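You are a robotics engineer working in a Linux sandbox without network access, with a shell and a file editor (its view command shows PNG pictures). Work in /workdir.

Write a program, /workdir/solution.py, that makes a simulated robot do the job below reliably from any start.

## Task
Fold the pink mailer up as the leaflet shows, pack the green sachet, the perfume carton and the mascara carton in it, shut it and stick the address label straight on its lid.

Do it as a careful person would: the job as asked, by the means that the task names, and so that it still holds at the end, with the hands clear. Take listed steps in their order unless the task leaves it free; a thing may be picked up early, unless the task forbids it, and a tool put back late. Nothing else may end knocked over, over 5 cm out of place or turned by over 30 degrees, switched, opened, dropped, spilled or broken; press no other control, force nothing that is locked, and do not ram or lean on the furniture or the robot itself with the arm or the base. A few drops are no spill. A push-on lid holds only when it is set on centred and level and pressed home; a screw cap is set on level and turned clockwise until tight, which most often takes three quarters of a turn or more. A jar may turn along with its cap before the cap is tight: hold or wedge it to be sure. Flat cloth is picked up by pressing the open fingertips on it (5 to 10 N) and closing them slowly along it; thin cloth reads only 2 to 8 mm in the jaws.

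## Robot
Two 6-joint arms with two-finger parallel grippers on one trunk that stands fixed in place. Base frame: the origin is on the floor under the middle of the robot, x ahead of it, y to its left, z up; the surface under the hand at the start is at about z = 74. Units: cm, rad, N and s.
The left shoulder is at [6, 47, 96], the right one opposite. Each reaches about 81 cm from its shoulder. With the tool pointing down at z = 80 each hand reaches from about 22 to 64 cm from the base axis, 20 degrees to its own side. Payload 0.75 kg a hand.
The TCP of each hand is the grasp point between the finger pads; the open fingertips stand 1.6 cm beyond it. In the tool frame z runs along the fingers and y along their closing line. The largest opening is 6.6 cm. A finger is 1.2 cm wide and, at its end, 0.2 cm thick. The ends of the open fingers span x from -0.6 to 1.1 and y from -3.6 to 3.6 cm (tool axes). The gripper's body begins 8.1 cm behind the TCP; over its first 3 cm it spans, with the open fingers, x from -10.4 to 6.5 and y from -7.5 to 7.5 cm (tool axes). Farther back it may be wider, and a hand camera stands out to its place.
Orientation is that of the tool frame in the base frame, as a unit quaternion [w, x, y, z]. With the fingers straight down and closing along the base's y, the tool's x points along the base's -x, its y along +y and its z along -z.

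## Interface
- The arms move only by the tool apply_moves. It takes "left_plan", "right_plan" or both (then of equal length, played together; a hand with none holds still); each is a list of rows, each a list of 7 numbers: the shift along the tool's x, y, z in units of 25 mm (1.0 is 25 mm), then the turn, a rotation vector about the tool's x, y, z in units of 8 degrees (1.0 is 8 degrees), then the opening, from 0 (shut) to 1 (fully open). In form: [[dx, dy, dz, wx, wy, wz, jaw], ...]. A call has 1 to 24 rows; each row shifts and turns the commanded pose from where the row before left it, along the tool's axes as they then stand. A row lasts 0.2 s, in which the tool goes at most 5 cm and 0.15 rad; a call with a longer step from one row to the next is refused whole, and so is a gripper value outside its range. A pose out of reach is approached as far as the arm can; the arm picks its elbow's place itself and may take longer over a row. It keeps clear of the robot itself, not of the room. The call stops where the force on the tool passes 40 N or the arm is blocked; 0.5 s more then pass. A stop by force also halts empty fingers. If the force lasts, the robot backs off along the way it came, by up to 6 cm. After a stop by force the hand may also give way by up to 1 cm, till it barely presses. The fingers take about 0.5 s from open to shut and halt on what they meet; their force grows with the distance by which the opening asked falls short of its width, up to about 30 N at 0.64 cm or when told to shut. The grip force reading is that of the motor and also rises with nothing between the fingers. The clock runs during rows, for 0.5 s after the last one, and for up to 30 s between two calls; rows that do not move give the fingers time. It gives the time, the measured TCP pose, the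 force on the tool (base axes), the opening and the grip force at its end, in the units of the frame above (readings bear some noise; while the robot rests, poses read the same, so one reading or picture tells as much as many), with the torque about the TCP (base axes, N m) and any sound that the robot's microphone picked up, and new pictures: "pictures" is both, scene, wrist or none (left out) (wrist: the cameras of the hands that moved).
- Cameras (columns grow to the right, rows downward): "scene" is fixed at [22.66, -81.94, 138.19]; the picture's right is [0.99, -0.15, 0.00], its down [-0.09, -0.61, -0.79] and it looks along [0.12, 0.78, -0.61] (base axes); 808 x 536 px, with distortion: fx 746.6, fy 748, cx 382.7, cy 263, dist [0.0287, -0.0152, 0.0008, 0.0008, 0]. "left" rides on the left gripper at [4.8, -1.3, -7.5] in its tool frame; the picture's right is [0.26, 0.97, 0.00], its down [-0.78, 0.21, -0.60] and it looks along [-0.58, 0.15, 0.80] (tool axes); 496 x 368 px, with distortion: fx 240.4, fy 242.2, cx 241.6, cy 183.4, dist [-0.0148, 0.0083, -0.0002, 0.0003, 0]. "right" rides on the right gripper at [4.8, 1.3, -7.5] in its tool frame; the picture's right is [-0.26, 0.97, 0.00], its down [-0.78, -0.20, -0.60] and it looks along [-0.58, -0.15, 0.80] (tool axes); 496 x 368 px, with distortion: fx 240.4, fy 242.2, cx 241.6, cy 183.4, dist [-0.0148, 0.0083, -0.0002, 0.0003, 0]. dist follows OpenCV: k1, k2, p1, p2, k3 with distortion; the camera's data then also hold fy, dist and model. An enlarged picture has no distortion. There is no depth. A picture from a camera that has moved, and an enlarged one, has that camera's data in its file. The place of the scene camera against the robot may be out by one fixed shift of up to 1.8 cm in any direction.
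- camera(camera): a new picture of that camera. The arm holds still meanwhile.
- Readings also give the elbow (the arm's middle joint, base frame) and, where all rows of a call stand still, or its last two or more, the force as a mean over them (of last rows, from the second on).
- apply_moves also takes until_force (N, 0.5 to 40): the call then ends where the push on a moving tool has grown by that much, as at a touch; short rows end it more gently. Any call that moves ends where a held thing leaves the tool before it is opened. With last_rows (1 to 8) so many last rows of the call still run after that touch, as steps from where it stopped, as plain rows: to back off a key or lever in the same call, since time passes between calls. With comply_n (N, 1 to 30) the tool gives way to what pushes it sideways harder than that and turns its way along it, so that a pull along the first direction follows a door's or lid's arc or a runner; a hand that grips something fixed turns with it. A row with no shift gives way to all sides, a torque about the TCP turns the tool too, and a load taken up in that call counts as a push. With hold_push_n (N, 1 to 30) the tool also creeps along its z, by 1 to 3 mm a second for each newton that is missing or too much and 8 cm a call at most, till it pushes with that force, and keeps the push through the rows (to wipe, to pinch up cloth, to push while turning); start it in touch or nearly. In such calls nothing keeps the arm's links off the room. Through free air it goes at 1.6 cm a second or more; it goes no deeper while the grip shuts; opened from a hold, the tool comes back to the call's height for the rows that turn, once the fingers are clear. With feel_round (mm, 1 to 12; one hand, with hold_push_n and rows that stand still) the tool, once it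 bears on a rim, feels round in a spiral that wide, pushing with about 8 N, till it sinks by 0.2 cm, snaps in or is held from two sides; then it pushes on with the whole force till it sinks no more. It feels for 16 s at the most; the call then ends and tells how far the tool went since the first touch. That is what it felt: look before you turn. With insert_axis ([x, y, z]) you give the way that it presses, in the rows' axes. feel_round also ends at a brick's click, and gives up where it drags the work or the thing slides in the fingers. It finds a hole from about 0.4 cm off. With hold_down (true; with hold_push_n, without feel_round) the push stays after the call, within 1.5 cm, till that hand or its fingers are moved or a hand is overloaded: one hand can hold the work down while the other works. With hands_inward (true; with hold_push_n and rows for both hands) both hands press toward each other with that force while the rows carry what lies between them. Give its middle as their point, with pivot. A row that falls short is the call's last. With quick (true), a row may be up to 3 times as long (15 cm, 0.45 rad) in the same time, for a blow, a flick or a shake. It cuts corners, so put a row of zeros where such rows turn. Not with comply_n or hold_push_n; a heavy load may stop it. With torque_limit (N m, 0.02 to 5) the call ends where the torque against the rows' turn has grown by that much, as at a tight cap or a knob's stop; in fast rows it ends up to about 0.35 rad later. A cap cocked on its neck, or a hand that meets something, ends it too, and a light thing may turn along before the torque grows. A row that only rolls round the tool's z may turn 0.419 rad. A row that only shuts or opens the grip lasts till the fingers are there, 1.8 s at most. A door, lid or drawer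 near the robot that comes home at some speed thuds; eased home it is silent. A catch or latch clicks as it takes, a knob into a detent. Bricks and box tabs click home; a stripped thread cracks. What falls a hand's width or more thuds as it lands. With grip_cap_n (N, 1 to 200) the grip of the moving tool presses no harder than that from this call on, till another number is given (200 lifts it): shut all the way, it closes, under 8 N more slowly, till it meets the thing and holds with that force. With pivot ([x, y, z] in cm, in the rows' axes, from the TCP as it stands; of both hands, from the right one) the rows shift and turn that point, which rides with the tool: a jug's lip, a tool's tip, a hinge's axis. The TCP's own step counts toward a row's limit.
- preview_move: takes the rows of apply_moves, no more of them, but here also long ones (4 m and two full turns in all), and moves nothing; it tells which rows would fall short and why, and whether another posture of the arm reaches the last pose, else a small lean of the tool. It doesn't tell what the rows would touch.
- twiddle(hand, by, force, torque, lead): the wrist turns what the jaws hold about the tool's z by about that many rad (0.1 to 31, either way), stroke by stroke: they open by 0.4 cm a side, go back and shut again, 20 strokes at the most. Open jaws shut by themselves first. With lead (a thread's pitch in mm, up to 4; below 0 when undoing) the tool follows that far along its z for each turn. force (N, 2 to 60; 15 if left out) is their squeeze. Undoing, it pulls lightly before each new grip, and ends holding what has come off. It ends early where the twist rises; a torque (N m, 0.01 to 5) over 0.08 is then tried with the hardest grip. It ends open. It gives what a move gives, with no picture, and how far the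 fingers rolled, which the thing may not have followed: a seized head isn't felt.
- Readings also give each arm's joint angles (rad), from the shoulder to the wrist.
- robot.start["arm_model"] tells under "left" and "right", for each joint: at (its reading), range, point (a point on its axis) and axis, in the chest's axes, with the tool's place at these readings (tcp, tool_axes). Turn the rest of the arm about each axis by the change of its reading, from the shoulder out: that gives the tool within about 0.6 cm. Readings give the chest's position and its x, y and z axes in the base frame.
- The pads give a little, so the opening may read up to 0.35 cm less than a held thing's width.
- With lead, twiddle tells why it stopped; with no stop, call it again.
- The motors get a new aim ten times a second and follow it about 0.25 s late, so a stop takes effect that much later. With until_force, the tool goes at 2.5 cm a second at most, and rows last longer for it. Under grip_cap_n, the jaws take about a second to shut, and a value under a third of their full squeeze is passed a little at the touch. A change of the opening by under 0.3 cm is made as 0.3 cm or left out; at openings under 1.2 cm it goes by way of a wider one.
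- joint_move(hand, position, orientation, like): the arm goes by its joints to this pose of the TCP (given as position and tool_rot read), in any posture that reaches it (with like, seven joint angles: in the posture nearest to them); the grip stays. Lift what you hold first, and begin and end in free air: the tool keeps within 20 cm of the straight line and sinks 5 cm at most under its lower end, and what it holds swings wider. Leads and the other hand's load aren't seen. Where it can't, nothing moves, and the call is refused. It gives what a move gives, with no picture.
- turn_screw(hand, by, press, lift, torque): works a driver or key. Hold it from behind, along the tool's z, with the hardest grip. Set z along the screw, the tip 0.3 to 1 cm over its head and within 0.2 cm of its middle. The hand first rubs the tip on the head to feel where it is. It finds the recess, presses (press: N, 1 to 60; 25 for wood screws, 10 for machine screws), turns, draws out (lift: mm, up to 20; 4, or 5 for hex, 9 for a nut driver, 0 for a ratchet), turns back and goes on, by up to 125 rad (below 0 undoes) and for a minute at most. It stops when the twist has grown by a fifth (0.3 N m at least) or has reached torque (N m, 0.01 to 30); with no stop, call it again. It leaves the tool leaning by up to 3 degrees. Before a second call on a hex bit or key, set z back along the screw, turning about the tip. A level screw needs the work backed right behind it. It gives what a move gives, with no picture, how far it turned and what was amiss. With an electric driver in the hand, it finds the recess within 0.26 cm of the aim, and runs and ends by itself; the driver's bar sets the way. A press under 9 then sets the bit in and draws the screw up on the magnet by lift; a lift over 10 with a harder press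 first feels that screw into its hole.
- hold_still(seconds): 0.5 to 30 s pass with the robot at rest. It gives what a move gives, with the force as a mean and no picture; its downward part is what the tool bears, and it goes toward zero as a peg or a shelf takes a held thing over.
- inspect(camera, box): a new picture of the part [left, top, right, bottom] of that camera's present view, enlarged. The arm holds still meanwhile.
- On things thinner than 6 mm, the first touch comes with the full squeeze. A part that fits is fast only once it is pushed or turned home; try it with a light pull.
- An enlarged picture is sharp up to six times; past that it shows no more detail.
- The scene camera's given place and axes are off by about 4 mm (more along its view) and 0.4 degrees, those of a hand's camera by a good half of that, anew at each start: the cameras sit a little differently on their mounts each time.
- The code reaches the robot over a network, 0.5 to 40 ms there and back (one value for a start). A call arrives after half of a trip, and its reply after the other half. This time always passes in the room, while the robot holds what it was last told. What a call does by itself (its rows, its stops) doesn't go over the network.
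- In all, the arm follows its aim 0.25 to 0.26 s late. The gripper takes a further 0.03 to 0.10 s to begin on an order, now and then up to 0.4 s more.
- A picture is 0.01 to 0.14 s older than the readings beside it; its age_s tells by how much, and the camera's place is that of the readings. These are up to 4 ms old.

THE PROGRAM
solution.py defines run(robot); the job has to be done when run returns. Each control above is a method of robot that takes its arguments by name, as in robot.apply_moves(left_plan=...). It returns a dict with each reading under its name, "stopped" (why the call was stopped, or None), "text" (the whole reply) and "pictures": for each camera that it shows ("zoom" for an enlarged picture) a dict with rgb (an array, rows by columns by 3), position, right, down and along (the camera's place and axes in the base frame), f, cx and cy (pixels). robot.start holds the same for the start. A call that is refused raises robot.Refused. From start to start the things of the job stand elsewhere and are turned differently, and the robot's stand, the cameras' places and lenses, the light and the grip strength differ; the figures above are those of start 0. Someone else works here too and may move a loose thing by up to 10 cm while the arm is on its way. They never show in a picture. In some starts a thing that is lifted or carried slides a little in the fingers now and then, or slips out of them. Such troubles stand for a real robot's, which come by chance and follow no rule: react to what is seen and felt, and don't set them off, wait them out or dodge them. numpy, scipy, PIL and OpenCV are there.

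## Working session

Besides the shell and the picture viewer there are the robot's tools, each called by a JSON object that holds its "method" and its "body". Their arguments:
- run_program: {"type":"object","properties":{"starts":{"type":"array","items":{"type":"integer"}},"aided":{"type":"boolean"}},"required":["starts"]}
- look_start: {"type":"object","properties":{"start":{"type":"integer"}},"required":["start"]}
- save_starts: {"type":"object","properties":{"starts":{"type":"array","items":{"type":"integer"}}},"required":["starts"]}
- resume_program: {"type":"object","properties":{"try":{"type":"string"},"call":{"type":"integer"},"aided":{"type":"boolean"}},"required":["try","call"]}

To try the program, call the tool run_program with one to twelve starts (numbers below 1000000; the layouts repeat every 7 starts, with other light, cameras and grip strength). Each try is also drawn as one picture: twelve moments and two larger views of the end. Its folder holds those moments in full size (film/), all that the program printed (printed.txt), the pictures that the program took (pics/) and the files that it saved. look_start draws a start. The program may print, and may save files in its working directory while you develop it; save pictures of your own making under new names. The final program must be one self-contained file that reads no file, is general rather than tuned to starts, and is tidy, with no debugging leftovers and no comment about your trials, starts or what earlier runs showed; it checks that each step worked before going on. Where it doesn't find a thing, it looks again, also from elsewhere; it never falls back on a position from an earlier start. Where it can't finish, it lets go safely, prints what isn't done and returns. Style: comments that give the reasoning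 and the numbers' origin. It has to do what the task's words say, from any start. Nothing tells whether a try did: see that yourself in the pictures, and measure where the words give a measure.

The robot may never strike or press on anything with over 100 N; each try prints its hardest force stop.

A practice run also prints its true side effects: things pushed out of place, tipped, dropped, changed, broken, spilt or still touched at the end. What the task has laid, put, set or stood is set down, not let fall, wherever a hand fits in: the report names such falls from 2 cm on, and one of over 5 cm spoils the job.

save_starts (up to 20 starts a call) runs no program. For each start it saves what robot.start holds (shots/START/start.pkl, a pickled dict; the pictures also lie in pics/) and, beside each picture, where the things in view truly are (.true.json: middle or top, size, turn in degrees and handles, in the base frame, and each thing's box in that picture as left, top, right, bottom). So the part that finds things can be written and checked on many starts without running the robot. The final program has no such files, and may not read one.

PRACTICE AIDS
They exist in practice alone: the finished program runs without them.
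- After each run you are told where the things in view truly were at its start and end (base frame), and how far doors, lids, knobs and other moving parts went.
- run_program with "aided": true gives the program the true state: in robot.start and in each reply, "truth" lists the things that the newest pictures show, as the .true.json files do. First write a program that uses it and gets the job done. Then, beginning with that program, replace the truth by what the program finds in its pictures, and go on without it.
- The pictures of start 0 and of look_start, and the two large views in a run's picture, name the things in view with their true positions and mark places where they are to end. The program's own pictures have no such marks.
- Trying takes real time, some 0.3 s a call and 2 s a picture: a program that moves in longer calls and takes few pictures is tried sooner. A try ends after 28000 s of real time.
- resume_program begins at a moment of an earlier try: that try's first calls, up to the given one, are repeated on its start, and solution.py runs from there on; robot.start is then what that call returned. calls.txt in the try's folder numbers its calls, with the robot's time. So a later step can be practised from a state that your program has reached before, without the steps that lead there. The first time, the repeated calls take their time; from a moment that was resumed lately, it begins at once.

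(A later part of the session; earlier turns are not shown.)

{"method": "run_program", "body": {"starts": [100,101,102,103,104,105,106], "aided": true}}

```text
start 100: the program ran to its end; ended at 125 s after 45 calls; force stops 0; side effects: none; picture: runs/064_start100/film.png
truly, at the start (base frame, cm): pink mailer middle [37.0, -1.5, 74.1], turned -85.0 degrees; green sachet middle [46.6, -34.2, 78.4], turned -90.0 degrees; pink mailer inside top [37.4, -1.5, 74.3], turned -85.0 degrees; perfume carton middle [39.1, -34.2, 77.2], turned -87.0 degrees; mascara carton middle [31.6, -34.2, 77.2], turned -81.0 degrees; address label middle [38.8, 37.5, 81.5], turned -105.0 degrees; pink mailer left outer wall middle [35.8, 10.9, 74.1], turned to -0.0 degrees (shut 90.0, open 0.0); pink mailer left wall top middle [35.5, 14.4, 74.1], turned to 0.0 degrees (shut 90.0, open 0.0); pink mailer left front ear middle [27.3, 9.2, 74.1], turned to -0.0 degrees (shut 90.0, open 0.0); pink mailer left back ear middle [44.6, 10.7, 74.1], turned to 0.0 degrees (shut 90.0, open 0.0); pink mailer left inner wall middle [35.2, 17.8, 74.1], turned to 0.0 degrees (shut 90.0, open 0.0); pink mailer front wall middle [28.2, -2.3, 74.1], turned to 0.0 degrees (shut 90.0, open 0.0); sample block middle [38.6, -34.2, 75.2], turned -90.0 degrees; pink mailer back wall middle [45.7, -0.7, 74.1], turned to -0.0 degrees (shut 90.0, open 0.0); pink mailer right inner wall middle [38.7, -20.9, 74.1], turned to 0.0 degrees (shut 90.0, open 0.0); pink mailer right wall top middle [38.4, -17.4, 74.1], turned to 0.0 degrees (shut 90.0, open 0.0)
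truly, at the end (base frame, cm): pink mailer middle [38.9, 0.3, 74.2], turned -90.0 degrees; green sachet middle [46.6, -34.2, 78.4], turned -90.0 degrees; pink mailer inside top [39.3, 0.3, 74.3], turned -90.0 degrees; perfume carton middle [39.1, -34.2, 77.2], turned -87.0 degrees; mascara carton middle [31.6, -34.2, 77.2], turned -81.0 degrees; address label middle [38.8, 37.5, 81.5], turned -105.0 degrees; pink mailer right inner wall middle [38.7, -18.4, 77.8], turned to 13.7 degrees (shut 90.0, open 0.0); pink mailer left inner wall middle [39.0, 18.9, 78.0], turned to 14.0 degrees (shut 90.0, open 0.0); pink mailer right wall top middle [38.8, -15.4, 76.1], turned to 1.0 degrees (shut 90.0, open 0.0); pink mailer left wall top middle [39.0, 16.0, 76.2], turned to 1.9 degrees (shut 90.0, open 0.0); pink mailer right outer wall middle [38.8, -12.1, 75.1], turned to 16.5 degrees (shut 90.0, open 0.0); label feeder middle [42.7, 36.4, 77.7], turned -105.0 degrees; sample block middle [38.6, -34.2, 75.2], turned -90.0 degrees; pink mailer left outer wall middle [39.0, 12.7, 75.1], turned to 17.6 degrees (shut 90.0, open 0.0); pink mailer right front ear middle [30.1, -11.1, 74.2], turned to 0.2 degrees (shut 90.0, open 0.0); pink mailer left front ear middle [30.3, 11.9, 74.2], turned to 0.4 degrees (shut 90.0, open 0.0)
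truly, parts that move: pink mailer left outer wall turns from 90 (shut) to 0 (open) degrees: -0 at the start, -0.1 to 47 on the way, 17.6 at the end; pink mailer left wall top turns from 90 (shut) to 0 (open) degrees: 0 at the start, 0 to 14.5 on the way, 1.9 at the end; pink mailer left front ear turns from 90 (shut) to 0 (open) degrees: -0 at the start, -0 to 0.4 on the way, 0.4 at the end; pink mailer left back ear turns from 90 (shut) to 0 (open) degrees: 0 at the start, 0 to 0.5 on the way, 0.5 at the end; pink mailer left inner wall turns from 90 (shut) to 0 (open) degrees: 0 at the start, -0.2 to 33.9 on the way, 14 at the end; pink mailer front wall turns from 90 (shut) to 0 (open) degrees: 0 at the start, 0 to 9.8 on the way, 0.4 at the end; pink mailer back wall turns from 90 (shut) to 0 (open) degrees: -0 at the start, -0.1 to 0.2 on the way, -0.1 at the end; pink mailer right inner wall turns from 90 (shut) to 0 (open) degrees: 0 at the start, -0.1 to 33.9 on the way, 13.7 at the end
done: square the blank up 8 27
done: experiment 45 125

start 101: the program ran to its end; ended at 125 s after 45 calls; force stops 0; side effects: none; picture: runs/064_start101/film.png
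truly, at the start (base frame, cm): pink mailer middle [35.9, -0.2, 74.1], turned -84.0 degrees; green sachet middle [50.6, -35.1, 78.4], turned -103.0 degrees; pink mailer inside top [36.3, -0.2, 74.3], turned -84.0 degrees; perfume carton middle [43.3, -33.5, 77.2], turned -100.0 degrees; mascara carton middle [36.0, -31.8, 77.2], turned -94.0 degrees; address label middle [39.7, 38.1, 81.5], turned -116.0 degrees; sample block middle [42.8, -33.3, 75.2], turned -103.0 degrees; pink mailer right inner wall middle [37.8, -19.5, 74.1], turned to 0.0 degrees (shut 90.0, open 0.0); pink mailer left outer wall middle [34.7, 12.2, 74.1], turned to -0.0 degrees (shut 90.0, open 0.0); pink mailer front wall middle [27.2, -1.1, 74.1], turned to 0.0 degrees (shut 90.0, open 0.0); pink mailer right wall top middle [37.5, -16.1, 74.1], turned to 0.0 degrees (shut 90.0, open 0.0); pink mailer back wall middle [44.7, 0.7, 74.1], turned to -0.0 degrees (shut 90.0, open 0.0); pink mailer left front ear middle [26.1, 10.4, 74.1], turned to -0.0 degrees (shut 90.0, open 0.0); pink mailer left wall top middle [34.3, 15.7, 74.1], turned to 0.0 degrees (shut 90.0, open 0.0); pink mailer left back ear middle [43.4, 12.1, 74.1], turned to 0.0 degrees (shut 90.0, open 0.0); pink mailer right outer wall middle [37.1, -12.6, 74.1], turned to -0.0 degrees (shut 90.0, open 0.0)
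truly, at the end (base frame, cm): pink mailer middle [40.1, 0.8, 74.2], turned -91.0 degrees; green sachet middle [50.6, -35.1, 78.4], turned -103.0 degrees; pink mailer inside top [40.5, 0.8, 74.3], turned -91.0 degrees; perfume carton middle [43.3, -33.5, 77.2], turned -100.0 degrees; mascara carton middle [36.0, -31.8, 77.2], turned -94.0 degrees; address label middle [39.7, 38.1, 81.5], turned -116.0 degrees; pink mailer right inner wall middle [39.7, -17.8, 77.9], turned to 13.4 degrees (shut 90.0, open 0.0); pink mailer left inner wall middle [40.5, 19.5, 76.2], turned to 40.8 degrees (shut 90.0, open 0.0); pink mailer right wall top middle [39.8, -14.9, 76.2], turned to 1.7 degrees (shut 90.0, open 0.0); pink mailer left wall top middle [40.4, 16.8, 74.2], turned to -0.2 degrees (shut 90.0, open 0.0); label feeder middle [43.4, 36.3, 77.7], turned -116.0 degrees; pink mailer right outer wall middle [39.9, -11.6, 75.1], turned to 17.4 degrees (shut 90.0, open 0.0); pink mailer left outer wall middle [40.4, 13.3, 74.2], turned to 0.2 degrees (shut 90.0, open 0.0); sample block middle [42.8, -33.3, 75.2], turned -103.0 degrees; pink mailer left front ear middle [31.7, 12.5, 74.2], turned to 0.2 degrees (shut 90.0, open 0.0); pink mailer right front ear middle [31.2, -10.5, 74.2], turned to 0.2 degrees (shut 90.0, open 0.0)
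truly, parts that move: pink mailer right inner wall turns from 90 (shut) to 0 (open) degrees: 0 at the start, -0.1 to 31.1 on the way, 13.4 at the end; pink mailer left outer wall turns from 90 (shut) to 0 (open) degrees: -0 at the start, -0 to 0.7 on the way, 0.2 at the end; pink mailer front wall turns from 90 (shut) to 0 (open) degrees: 0 at the start, 0 to 9.5 on the way, 0.4 at the end; pink mailer right wall top turns from 90 (shut) to 0 (open) degrees: 0 at the start, 0 to 13.8 on the way, 1.7 at the end; pink mailer back wall turns from 90 (shut) to 0 (open) degrees: -0 at the start, -0.1 to 0.3 on the way, -0 at the end; pink mailer left front ear turns from 90 (shut) to 0 (open) degrees: -0 at the start, -0 to 0.2 on the way, 0.2 at the end; pink mailer left wall top turns from 90 (shut) to 0 (open) degrees: 0 at the start, -0.2 to 12.1 on the way, -0.2 at the end; pink mailer left back ear turns from 90 (shut) to 0 (open) degrees: 0 at the start, 0 to 0.5 on the way, 0.5 at the end
done: square the blank up 8 27
done: experiment 45 125

start 102: the program ran to its end; ended at 139 s after 48 calls; force stops 0; side effects: none; picture: runs/064_start102/film.png
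truly, at the start (base frame, cm): pink mailer middle [35.2, 2.4, 74.1], turned -67.0 degrees; green sachet middle [48.5, -32.4, 78.4], turned -75.0 degrees; pink mailer inside top [35.6, 2.5, 74.3], turned -67.0 degrees; perfume carton middle [41.2, -34.3, 77.2], turned -73.0 degrees; mascara carton middle [34.0, -36.2, 77.2], turned -67.0 degrees; address label middle [34.3, 39.5, 81.5], turned -99.0 degrees; pink mailer right inner wall middle [43.0, -15.4, 74.1], turned to 0.0 degrees (shut 90.0, open 0.0); pink mailer right wall top middle [41.6, -12.3, 74.1], turned to 0.0 degrees (shut 90.0, open 0.0); pink mailer right front ear middle [31.9, -11.6, 74.1], turned to -0.0 degrees (shut 90.0, open 0.0); pink mailer right outer wall middle [40.2, -9.1, 74.1], turned to -0.0 degrees (shut 90.0, open 0.0); sample block middle [40.7, -34.4, 75.2], turned -75.0 degrees; pink mailer left front ear middle [22.7, 9.5, 74.1], turned to -0.0 degrees (shut 90.0, open 0.0); pink mailer front wall middle [27.2, -1.1, 74.1], turned to 0.0 degrees (shut 90.0, open 0.0); pink mailer left outer wall middle [30.3, 13.8, 74.1], turned to -0.0 degrees (shut 90.0, open 0.0); pink mailer left wall top middle [28.9, 17.0, 74.1], turned to 0.0 degrees (shut 90.0, open 0.0); pink mailer right back ear middle [47.8, -4.7, 74.1], turned to 0.0 degrees (shut 90.0, open 0.0)
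truly, at the end (base frame, cm): pink mailer middle [39.5, 1.0, 74.2], turned -92.0 degrees; green sachet middle [48.5, -32.4, 78.4], turned -75.0 degrees; pink mailer inside top [39.9, 1.0, 74.3], turned -92.0 degrees; perfume carton middle [41.2, -34.3, 77.2], turned -73.0 degrees; mascara carton middle [34.0, -36.2, 77.2], turned -67.0 degrees; address label middle [34.3, 39.5, 81.5], turned -99.0 degrees; pink mailer left inner wall middle [40.2, 19.3, 78.5], turned to 13.0 degrees (shut 90.0, open 0.0); pink mailer right inner wall middle [38.9, -17.6, 77.9], turned to 10.6 degrees (shut 90.0, open 0.0); pink mailer left wall top middle [40.1, 16.6, 76.5], turned to 5.0 degrees (shut 90.0, open 0.0); pink mailer right wall top middle [39.0, -14.7, 76.1], turned to 5.4 degrees (shut 90.0, open 0.0); pink mailer left outer wall middle [40.0, 13.3, 75.2], turned to 20.0 degrees (shut 90.0, open 0.0); pink mailer right outer wall middle [39.1, -11.4, 75.1], turned to 16.8 degrees (shut 90.0, open 0.0); label feeder middle [38.3, 38.9, 77.7], turned -99.0 degrees; sample block middle [40.7, -34.4, 75.2], turned -75.0 degrees; pink mailer left front ear middle [31.3, 12.8, 74.2], turned to 0.2 degrees (shut 90.0, open 0.0); pink mailer right front ear middle [30.5, -10.2, 74.2], turned to 0.1 degrees (shut 90.0, open 0.0)
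truly, parts that move: pink mailer right inner wall turns from 90 (shut) to 0 (open) degrees: 0 at the start, -0.1 to 28.1 on the way, 10.6 at the end; pink mailer right wall top turns from 90 (shut) to 0 (open) degrees: 0 at the start, 0 to 19 on the way, 5.4 at the end; pink mailer right front ear turns from 90 (shut) to 0 (open) degrees: -0 at the start, -0 to 0.1 on the way, 0.1 at the end; pink mailer right outer wall turns from 90 (shut) to 0 (open) degrees: -0 at the start, -0 to 44.1 on the way, 16.8 at the end; pink mailer left front ear turns from 90 (shut) to 0 (open) degrees: -0 at the start, -0 to 0.2 on the way, 0.2 at the end; pink mailer front wall turns from 90 (shut) to 0 (open) degrees: 0 at the start, 0 to 8.1 on the way, 0.8 at the end; pink mailer left outer wall turns from 90 (shut) to 0 (open) degrees: -0 at the start, -0.1 to 51.2 on the way, 20 at the end; pink mailer left wall top turns from 90 (shut) to 0 (open) degrees: 0 at the start, 0 to 16 on the way, 5 at the end
done: square the blank up 11 39
done: experiment 48 139

start 103: the program ran to its end; ended at 164 s after 65 calls; force stops 1, the hardest at 40 N; side effects: swap box is still touched; picture: runs/064_start103/film.png
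truly, at the start (base frame, cm): pink mailer middle [36.6, 3.9, 74.1], turned -123.0 degrees; green sachet middle [45.9, -33.4, 78.4], turned -95.0 degrees; pink mailer inside top [36.9, 3.7, 74.3], turned -123.0 degrees; perfume carton middle [38.5, -32.7, 77.2], turned -92.0 degrees; mascara carton middle [31.0, -32.0, 77.2], turned -86.0 degrees; address label middle [43.8, 37.4, 81.5], turned -104.0 degrees; pink mailer front wall middle [29.2, 8.6, 74.1], turned to 0.0 degrees (shut 90.0, open 0.0); pink mailer left front ear middle [35.5, 18.2, 74.1], turned to -0.0 degrees (shut 90.0, open 0.0); pink mailer left outer wall middle [43.3, 14.4, 74.1], turned to -0.0 degrees (shut 90.0, open 0.0); pink mailer left wall top middle [45.2, 17.3, 74.1], turned to 0.0 degrees (shut 90.0, open 0.0); pink mailer right inner wall middle [26.1, -12.5, 74.1], turned to 0.0 degrees (shut 90.0, open 0.0); pink mailer right wall top middle [28.0, -9.6, 74.1], turned to 0.0 degrees (shut 90.0, open 0.0); pink mailer right back ear middle [37.7, -10.5, 74.1], turned to 0.0 degrees (shut 90.0, open 0.0); pink mailer left inner wall middle [47.0, 20.2, 74.1], turned to 0.0 degrees (shut 90.0, open 0.0); pink mailer back wall middle [44.0, -0.9, 74.1], turned to -0.0 degrees (shut 90.0, open 0.0); pink mailer right front ear middle [23.1, -1.2, 74.1], turned to -0.0 degrees (shut 90.0, open 0.0)
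truly, at the end (base frame, cm): pink mailer middle [38.1, 0.9, 74.1], turned -94.0 degrees; green sachet middle [45.9, -33.4, 78.4], turned -95.0 degrees; pink mailer inside top [38.5, 0.9, 74.3], turned -94.0 degrees; perfume carton middle [38.5, -32.7, 77.2], turned -92.0 degrees; mascara carton middle [31.0, -32.0, 77.2], turned -86.0 degrees; address label middle [43.8, 37.4, 81.5], turned -104.0 degrees; pink mailer right wall top middle [36.9, -15.0, 74.2], turned to 0.1 degrees (shut 90.0, open 0.0); pink mailer right inner wall middle [36.6, -18.4, 74.2], turned to 0.0 degrees (shut 90.0, open 0.0); pink mailer right outer wall middle [37.1, -11.5, 74.2], turned to 0.2 degrees (shut 90.0, open 0.0); pink mailer front wall middle [29.3, 1.6, 74.2], turned to 0.5 degrees (shut 90.0, open 0.0); pink mailer left outer wall middle [39.0, 13.3, 75.0], turned to 15.4 degrees (shut 90.0, open 0.0); pink mailer right front ear middle [28.6, -9.9, 74.2], turned to 0.3 degrees (shut 90.0, open 0.0); pink mailer left front ear middle [30.3, 13.0, 74.2], turned to 0.1 degrees (shut 90.0, open 0.0); pink mailer right back ear middle [45.9, -11.2, 74.2], turned to 0.3 degrees (shut 90.0, open 0.0); pink mailer back wall middle [46.9, 0.3, 74.1], turned to 0.0 degrees (shut 90.0, open 0.0); pink mailer left wall top middle [39.2, 16.6, 75.9], turned to 2.7 degrees (shut 90.0, open 0.0)
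truly, parts that move: pink mailer front wall turns from 90 (shut) to 0 (open) degrees: 0 at the start, 0 to 6.3 on the way, 0.5 at the end; pink mailer left front ear turns from 90 (shut) to 0 (open) degrees: -0 at the start, -0 to 0.1 on the way, 0.1 at the end; pink mailer left outer wall turns from 90 (shut) to 0 (open) degrees: -0 at the start, -0 to 42.5 on the way, 15.4 at the end; pink mailer left wall top turns from 90 (shut) to 0 (open) degrees: 0 at the start, 0 to 15.6 on the way, 2.7 at the end; pink mailer right inner wall turns from 90 (shut) to 0 (open) degrees: 0 at the start, 0 to 0.3 on the way, 0 at the end; pink mailer right wall top turns from 90 (shut) to 0 (open) degrees: 0 at the start, 0 to 0.7 on the way, 0.1 at the end; pink mailer right back ear turns from 90 (shut) to 0 (open) degrees: 0 at the start, 0 to 0.3 on the way, 0.3 at the end; pink mailer left inner wall turns from 90 (shut) to 0 (open) degrees: 0 at the start, -0.2 to 36.6 on the way, 14.5 at the end
done: square the blank up 9 29
variant 1 stopped in row 4 (right hand): the force on the to
prying the inner panel again: the right finger rode over the edge
prying the inner panel again: the right finger rode over the edge
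prying the inner panel again: the right finger rode over the edge
gave up on the inner panel would not lift at 65

start 104: the program ran to its end; ended at 184 s after 77 calls; force stops 1, the hardest at 40 N; side effects: swap box lid is still touched; swap box left dust is still touched; picture: runs/064_start104/film.png
truly, at the start (base frame, cm): pink mailer middle [35.6, 2.8, 74.1], turned -103.0 degrees; green sachet middle [46.9, -32.9, 78.4], turned -79.0 degrees; pink mailer inside top [36.0, 2.7, 74.3], turned -103.0 degrees; perfume carton middle [39.6, -34.4, 77.2], turned -76.0 degrees; mascara carton middle [32.2, -35.8, 77.2], turned -70.0 degrees; address label middle [35.5, 40.6, 81.5], turned -120.0 degrees; pink mailer front wall middle [27.0, 4.8, 74.1], turned to 0.0 degrees (shut 90.0, open 0.0); pink mailer left outer wall middle [38.3, 15.0, 74.1], turned to -0.0 degrees (shut 90.0, open 0.0); pink mailer back wall middle [44.2, 0.9, 74.1], turned to -0.0 degrees (shut 90.0, open 0.0); pink mailer left front ear middle [29.7, 16.0, 74.1], turned to -0.0 degrees (shut 90.0, open 0.0); pink mailer right inner wall middle [31.2, -16.1, 74.1], turned to 0.0 degrees (shut 90.0, open 0.0); pink mailer left wall top middle [39.1, 18.4, 74.1], turned to 0.0 degrees (shut 90.0, open 0.0); pink mailer left back ear middle [46.6, 12.1, 74.1], turned to 0.0 degrees (shut 90.0, open 0.0); pink mailer right wall top middle [32.0, -12.7, 74.1], turned to 0.0 degrees (shut 90.0, open 0.0); pink mailer right outer wall middle [32.8, -9.3, 74.1], turned to -0.0 degrees (shut 90.0, open 0.0); pink mailer right front ear middle [24.6, -6.4, 74.1], turned to -0.0 degrees (shut 90.0, open 0.0)
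truly, at the end (base frame, cm): pink mailer middle [39.7, 2.8, 74.2], turned -99.0 degrees; green sachet middle [46.9, -32.9, 78.4], turned -79.0 degrees; pink mailer inside top [40.1, 2.8, 74.3], turned -99.0 degrees; perfume carton middle [39.6, -34.4, 77.2], turned -76.0 degrees; mascara carton middle [32.2, -35.8, 77.2], turned -70.0 degrees; address label middle [35.5, 40.6, 81.5], turned -120.0 degrees; pink mailer left lid wing middle [58.5, 10.4, 75.3], turned to 29.3 degrees (shut 90.0, open 0.0); pink mailer lid middle [57.0, 0.3, 74.1], turned to 0.0 degrees (shut 90.0, open 0.0); pink mailer right lid wing middle [55.5, -10.2, 74.2], turned to 0.3 degrees (shut 90.0, open 0.0); pink mailer back wall middle [48.4, 1.5, 74.1], turned to -0.0 degrees (shut 90.0, open 0.0); pink mailer left back ear middle [50.0, 12.9, 74.2], turned to 0.5 degrees (shut 90.0, open 0.0); pink mailer tuck flap middle [65.2, -1.0, 74.2], turned to 0.2 degrees (shut 90.0, open 0.0); pink mailer right back ear middle [46.6, -9.8, 74.2], turned to 0.4 degrees (shut 90.0, open 0.0); pink mailer left outer wall middle [41.6, 15.1, 75.0], turned to 15.4 degrees (shut 90.0, open 0.0); pink mailer left wall top middle [42.1, 18.4, 76.0], turned to 6.9 degrees (shut 90.0, open 0.0); pink mailer right outer wall middle [37.9, -9.5, 74.2], turned to 0.0 degrees (shut 90.0, open 0.0)
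truly, parts that move: pink mailer front wall turns from 90 (shut) to 0 (open) degrees: 0 at the start, 0 to 9.5 on the way, 0.4 at the end; pink mailer left outer wall turns from 90 (shut) to 0 (open) degrees: -0 at the start, -0 to 41 on the way, 15.4 at the end; pink mailer back wall turns from 90 (shut) to 0 (open) degrees: -0 at the start, -0 to 0.2 on the way, -0 at the end; pink mailer left front ear turns from 90 (shut) to 0 (open) degrees: -0 at the start, -0 to 0.3 on the way, 0.3 at the end; pink mailer right inner wall turns from 90 (shut) to 0 (open) degrees: 0 at the start, -0.1 to 95.3 on the way, 46.2 at the end; pink mailer left wall top turns from 90 (shut) to 0 (open) degrees: 0 at the start, 0 to 19.1 on the way, 6.9 at the end; pink mailer left back ear turns from 90 (shut) to 0 (open) degrees: 0 at the start, 0 to 0.5 on the way, 0.5 at the end; pink mailer right wall top turns from 90 (shut) to 0 (open) degrees: 0 at the start, 0 to 11.8 on the way, 0.2 at the end
done: square the blank up 8 27
prying the inner panel again: stopped in row 5 (right hand): the force on the tool passed its limit at 40 N (the readings are from after the stop); the commanded pose is now the measured one
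gave up on the wing panel would not lift at 77

start 105: the program ran to its end; ended at 139 s after 48 calls; force stops 0; side effects: none; picture: runs/064_start105/film.png
truly, at the start (base frame, cm): pink mailer middle [34.6, -5.7, 74.1], turned -59.0 degrees; green sachet middle [45.7, -35.1, 78.4], turned -89.0 degrees; pink mailer inside top [35.0, -5.5, 74.3], turned -59.0 degrees; perfume carton middle [38.2, -35.3, 77.2], turned -86.0 degrees; mascara carton middle [30.7, -35.4, 77.2], turned -80.0 degrees; address label middle [35.7, 37.3, 81.5], turned -73.0 degrees; sample block middle [37.7, -35.3, 75.2], turned -89.0 degrees; pink mailer left outer wall middle [28.2, 5.1, 74.1], turned to -0.0 degrees (shut 90.0, open 0.0); pink mailer left front ear middle [21.3, -0.3, 74.1], turned to -0.0 degrees (shut 90.0, open 0.0); pink mailer left wall top middle [26.4, 8.0, 74.1], turned to 0.0 degrees (shut 90.0, open 0.0); pink mailer front wall middle [27.1, -10.2, 74.1], turned to 0.0 degrees (shut 90.0, open 0.0); pink mailer right inner wall middle [44.6, -22.3, 74.1], turned to 0.0 degrees (shut 90.0, open 0.0); pink mailer left back ear middle [36.2, 8.6, 74.1], turned to 0.0 degrees (shut 90.0, open 0.0); pink mailer left inner wall middle [24.7, 11.0, 74.1], turned to 0.0 degrees (shut 90.0, open 0.0); pink mailer back wall middle [42.2, -1.2, 74.1], turned to -0.0 degrees (shut 90.0, open 0.0); pink mailer right wall top middle [42.9, -19.4, 74.1], turned to 0.0 degrees (shut 90.0, open 0.0)
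truly, at the end (base frame, cm): pink mailer middle [39.3, -0.3, 74.2], turned -90.0 degrees; green sachet middle [45.7, -35.1, 78.4], turned -89.0 degrees; pink mailer inside top [39.7, -0.3, 74.3], turned -90.0 degrees; perfume carton middle [38.2, -35.3, 77.2], turned -86.0 degrees; mascara carton middle [30.7, -35.4, 77.2], turned -80.0 degrees; address label middle [35.7, 37.3, 81.5], turned -73.0 degrees; pink mailer left inner wall middle [39.2, 18.2, 78.2], turned to 11.3 degrees (shut 90.0, open 0.0); pink mailer right inner wall middle [39.4, -19.0, 77.7], turned to 9.3 degrees (shut 90.0, open 0.0); pink mailer left wall top middle [39.2, 15.3, 76.3], turned to 4.2 degrees (shut 90.0, open 0.0); pink mailer right wall top middle [39.4, -16.0, 75.9], turned to 7.3 degrees (shut 90.0, open 0.0); pink mailer left outer wall middle [39.2, 12.1, 75.2], turned to 18.6 degrees (shut 90.0, open 0.0); pink mailer right outer wall middle [39.4, -12.7, 75.0], turned to 15.1 degrees (shut 90.0, open 0.0); sample block middle [37.7, -35.3, 75.2], turned -89.0 degrees; label feeder middle [39.6, 38.5, 77.7], turned -73.0 degrees; pink mailer right front ear middle [30.7, -11.8, 74.2], turned to 0.4 degrees (shut 90.0, open 0.0); pink mailer left front ear middle [30.5, 11.2, 74.2], turned to 0.2 degrees (shut 90.0, open 0.0)
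truly, parts that move: pink mailer left outer wall turns from 90 (shut) to 0 (open) degrees: -0 at the start, -0 to 48.4 on the way, 18.6 at the end; pink mailer left front ear turns from 90 (shut) to 0 (open) degrees: -0 at the start, -0 to 0.2 on the way, 0.2 at the end; pink mailer left wall top turns from 90 (shut) to 0 (open) degrees: 0 at the start, 0 to 16.2 on the way, 4.2 at the end; pink mailer front wall turns from 90 (shut) to 0 (open) degrees: 0 at the start, 0 to 10.1 on the way, 0.3 at the end; pink mailer right inner wall turns from 90 (shut) to 0 (open) degrees: 0 at the start, 0 to 24.8 on the way, 9.3 at the end; pink mailer left back ear turns from 90 (shut) to 0 (open) degrees: 0 at the start, 0 to 0.4 on the way, 0.4 at the end; pink mailer left inner wall turns from 90 (shut) to 0 (open) degrees: 0 at the start, -0.1 to 27.6 on the way, 11.3 at the end; pink mailer back wall turns from 90 (shut) to 0 (open) degrees: -0 at the start, -0.1 to 0.2 on the way, -0 at the end
done: square the blank up 11 40
done: experiment 48 139

start 106: the program ran to its end; ended at 146 s after 52 calls; force stops 2, the hardest at 40 N; side effects: none; picture: runs/064_start106/film.png
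truly, at the start (base frame, cm): pink mailer middle [35.0, -4.4, 74.1], turned -60.0 degrees; green sachet middle [48.2, -32.6, 78.4], turned -91.0 degrees; pink mailer inside top [35.4, -4.2, 74.3], turned -60.0 degrees; perfume carton middle [40.7, -32.4, 77.2], turned -89.0 degrees; mascara carton middle [33.2, -32.3, 77.2], turned -83.0 degrees; address label middle [39.2, 38.8, 81.5], turned -110.0 degrees; pink mailer left outer wall middle [28.8, 6.4, 74.1], turned to -0.0 degrees (shut 90.0, open 0.0); pink mailer left wall top middle [27.1, 9.5, 74.1], turned to 0.0 degrees (shut 90.0, open 0.0); sample block middle [40.2, -32.4, 75.2], turned -91.0 degrees; pink mailer left front ear middle [21.8, 1.3, 74.1], turned to -0.0 degrees (shut 90.0, open 0.0); pink mailer left inner wall middle [25.4, 12.4, 74.1], turned to 0.0 degrees (shut 90.0, open 0.0); pink mailer left back ear middle [36.9, 9.9, 74.1], turned to 0.0 degrees (shut 90.0, open 0.0); pink mailer front wall middle [27.4, -8.8, 74.1], turned to 0.0 degrees (shut 90.0, open 0.0); pink mailer back wall middle [42.7, 0.0, 74.1], turned to -0.0 degrees (shut 90.0, open 0.0); pink mailer right inner wall middle [44.7, -21.3, 74.1], turned to 0.0 degrees (shut 90.0, open 0.0); pink mailer left lid wing middle [45.0, 13.4, 74.1], turned to 0.0 degrees (shut 90.0, open 0.0)
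truly, at the end (base frame, cm): pink mailer middle [38.6, 1.5, 74.2], turned -92.0 degrees; green sachet middle [48.2, -32.6, 78.4], turned -91.0 degrees; pink mailer inside top [39.0, 1.5, 74.3], turned -92.0 degrees; perfume carton middle [40.7, -32.4, 77.2], turned -89.0 degrees; mascara carton middle [33.2, -32.3, 77.2], turned -83.0 degrees; address label middle [39.2, 38.8, 81.5], turned -110.0 degrees; pink mailer right inner wall middle [37.8, -17.1, 77.8], turned to 8.6 degrees (shut 90.0, open 0.0); pink mailer left inner wall middle [39.3, 20.0, 78.2], turned to 10.9 degrees (shut 90.0, open 0.0); pink mailer right wall top middle [37.9, -14.2, 76.0], turned to 9.2 degrees (shut 90.0, open 0.0); pink mailer left wall top middle [39.2, 17.2, 76.3], turned to 6.1 degrees (shut 90.0, open 0.0); label feeder middle [43.0, 37.5, 77.7], turned -110.0 degrees; pink mailer right outer wall middle [38.1, -10.8, 75.0], turned to 15.2 degrees (shut 90.0, open 0.0); sample block middle [40.2, -32.4, 75.2], turned -91.0 degrees; pink mailer left outer wall middle [39.1, 13.9, 75.1], turned to 18.1 degrees (shut 90.0, open 0.0); pink mailer right front ear middle [29.5, -9.6, 74.2], turned to 0.3 degrees (shut 90.0, open 0.0); pink mailer left front ear middle [30.4, 13.4, 74.2], turned to 0.1 degrees (shut 90.0, open 0.0)
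truly, parts that move: pink mailer left outer wall turns from 90 (shut) to 0 (open) degrees: -0 at the start, -0.1 to 47.9 on the way, 18.1 at the end; pink mailer left wall top turns from 90 (shut) to 0 (open) degrees: 0 at the start, 0 to 19.3 on the way, 6.1 at the end; pink mailer left front ear turns from 90 (shut) to 0 (open) degrees: -0 at the start, -0 to 0.1 on the way, 0.1 at the end; pink mailer left inner wall turns from 90 (shut) to 0 (open) degrees: 0 at the start, 0 to 27.1 on the way, 10.9 at the end; pink mailer left back ear turns from 90 (shut) to 0 (open) degrees: 0 at the start, 0 to 0.5 on the way, 0.5 at the end; pink mailer front wall turns from 90 (shut) to 0 (open) degrees: 0 at the start, 0 to 8.4 on the way, 0.5 at the end; pink mailer back wall turns from 90 (shut) to 0 (open) degrees: -0 at the start, -0 to 0.2 on the way, -0 at the end; pink mailer right inner wall turns from 90 (shut) to 0 (open) degrees: 0 at the start, -0.1 to 21.6 on the way, 8.6 at the end
done: square the blank up 11 40
variant 1 stopped in row 3 (right hand): the force on the to
prying the inner panel again: stopped in row 4 (left hand): the force on the tool passed its limit at 40 N (the readings are from after the stop); the commanded pose is now the measured one
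done: experiment 52 146
```

```bash
cd /workdir; ls; ls dev; wc -l dev/p*.py dev/d_*.py; cat dev/mk.sh
```

```text
dev
pics
runs
shots
solution.py
start0
Bf.pkl
_e.py
_s.py
bak10
bak9
base0.py
cal.pkl
chk.sh
clr.py
d_dev.py
d_truth.py
e1.py
e2.py
e3.py
e4.py
e5.py
e6.py
ed.py
exp0.py
exp1.py
kin.py
lib.py
m.png
m1.png
m2.png
mk.sh
mont.py
p1_motion.py
p2_model.py
p3_view.py
p4_belief.py
p4b_things.py
p5_rig.py
p5b_park.py
p6_fold.py
p6_topfirst.bak
p7_shut.py
p8_goods.py
p9_job.py
pr.py
q.py
r_cal.py
rect.png
s1.py
s2.py
s3.py
s4.py
s5.py
s6.py
s7.py
s8.py
sim.py
t1.py
t10.py
t11.py
t12.py
t13.py
t14.py
t15.py
t16.py
t17.py
t18.py
t19.py
t2.py
t20.py
t21.py
t3.py
t4.py
t5.py
t6.py
t7.py
t8.py
t9.py
tt.py
v0.py
vv.py
x1.py
  100 dev/p1_motion.py
  135 dev/p2_model.py
  140 dev/p3_view.py
  232 dev/p4_belief.py
   97 dev/p4b_things.py
  189 dev/p5_rig.py
  104 dev/p5b_park.py
  471 dev/p6_fold.py
  125 dev/p7_shut.py
  229 dev/p8_goods.py
   65 dev/p9_job.py
   13 dev/pr.py
   87 dev/d_dev.py
   24 dev/d_truth.py
 2011 total
#!/bin/bash
# dev build: parts + logging harness + optional scripts
cd /workdir/dev; cat p1_motion.py p2_model.py p3_view.py p4_belief.py p4b_things.py p5_rig.py p5b_park.py p6_fold.py p7_shut.py p8_goods.py p9_job.py d_truth.py d_dev.py "$@" > ../solution.py
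python -c "import ast;ast.parse(open('/workdir/solution.py').read())"
```

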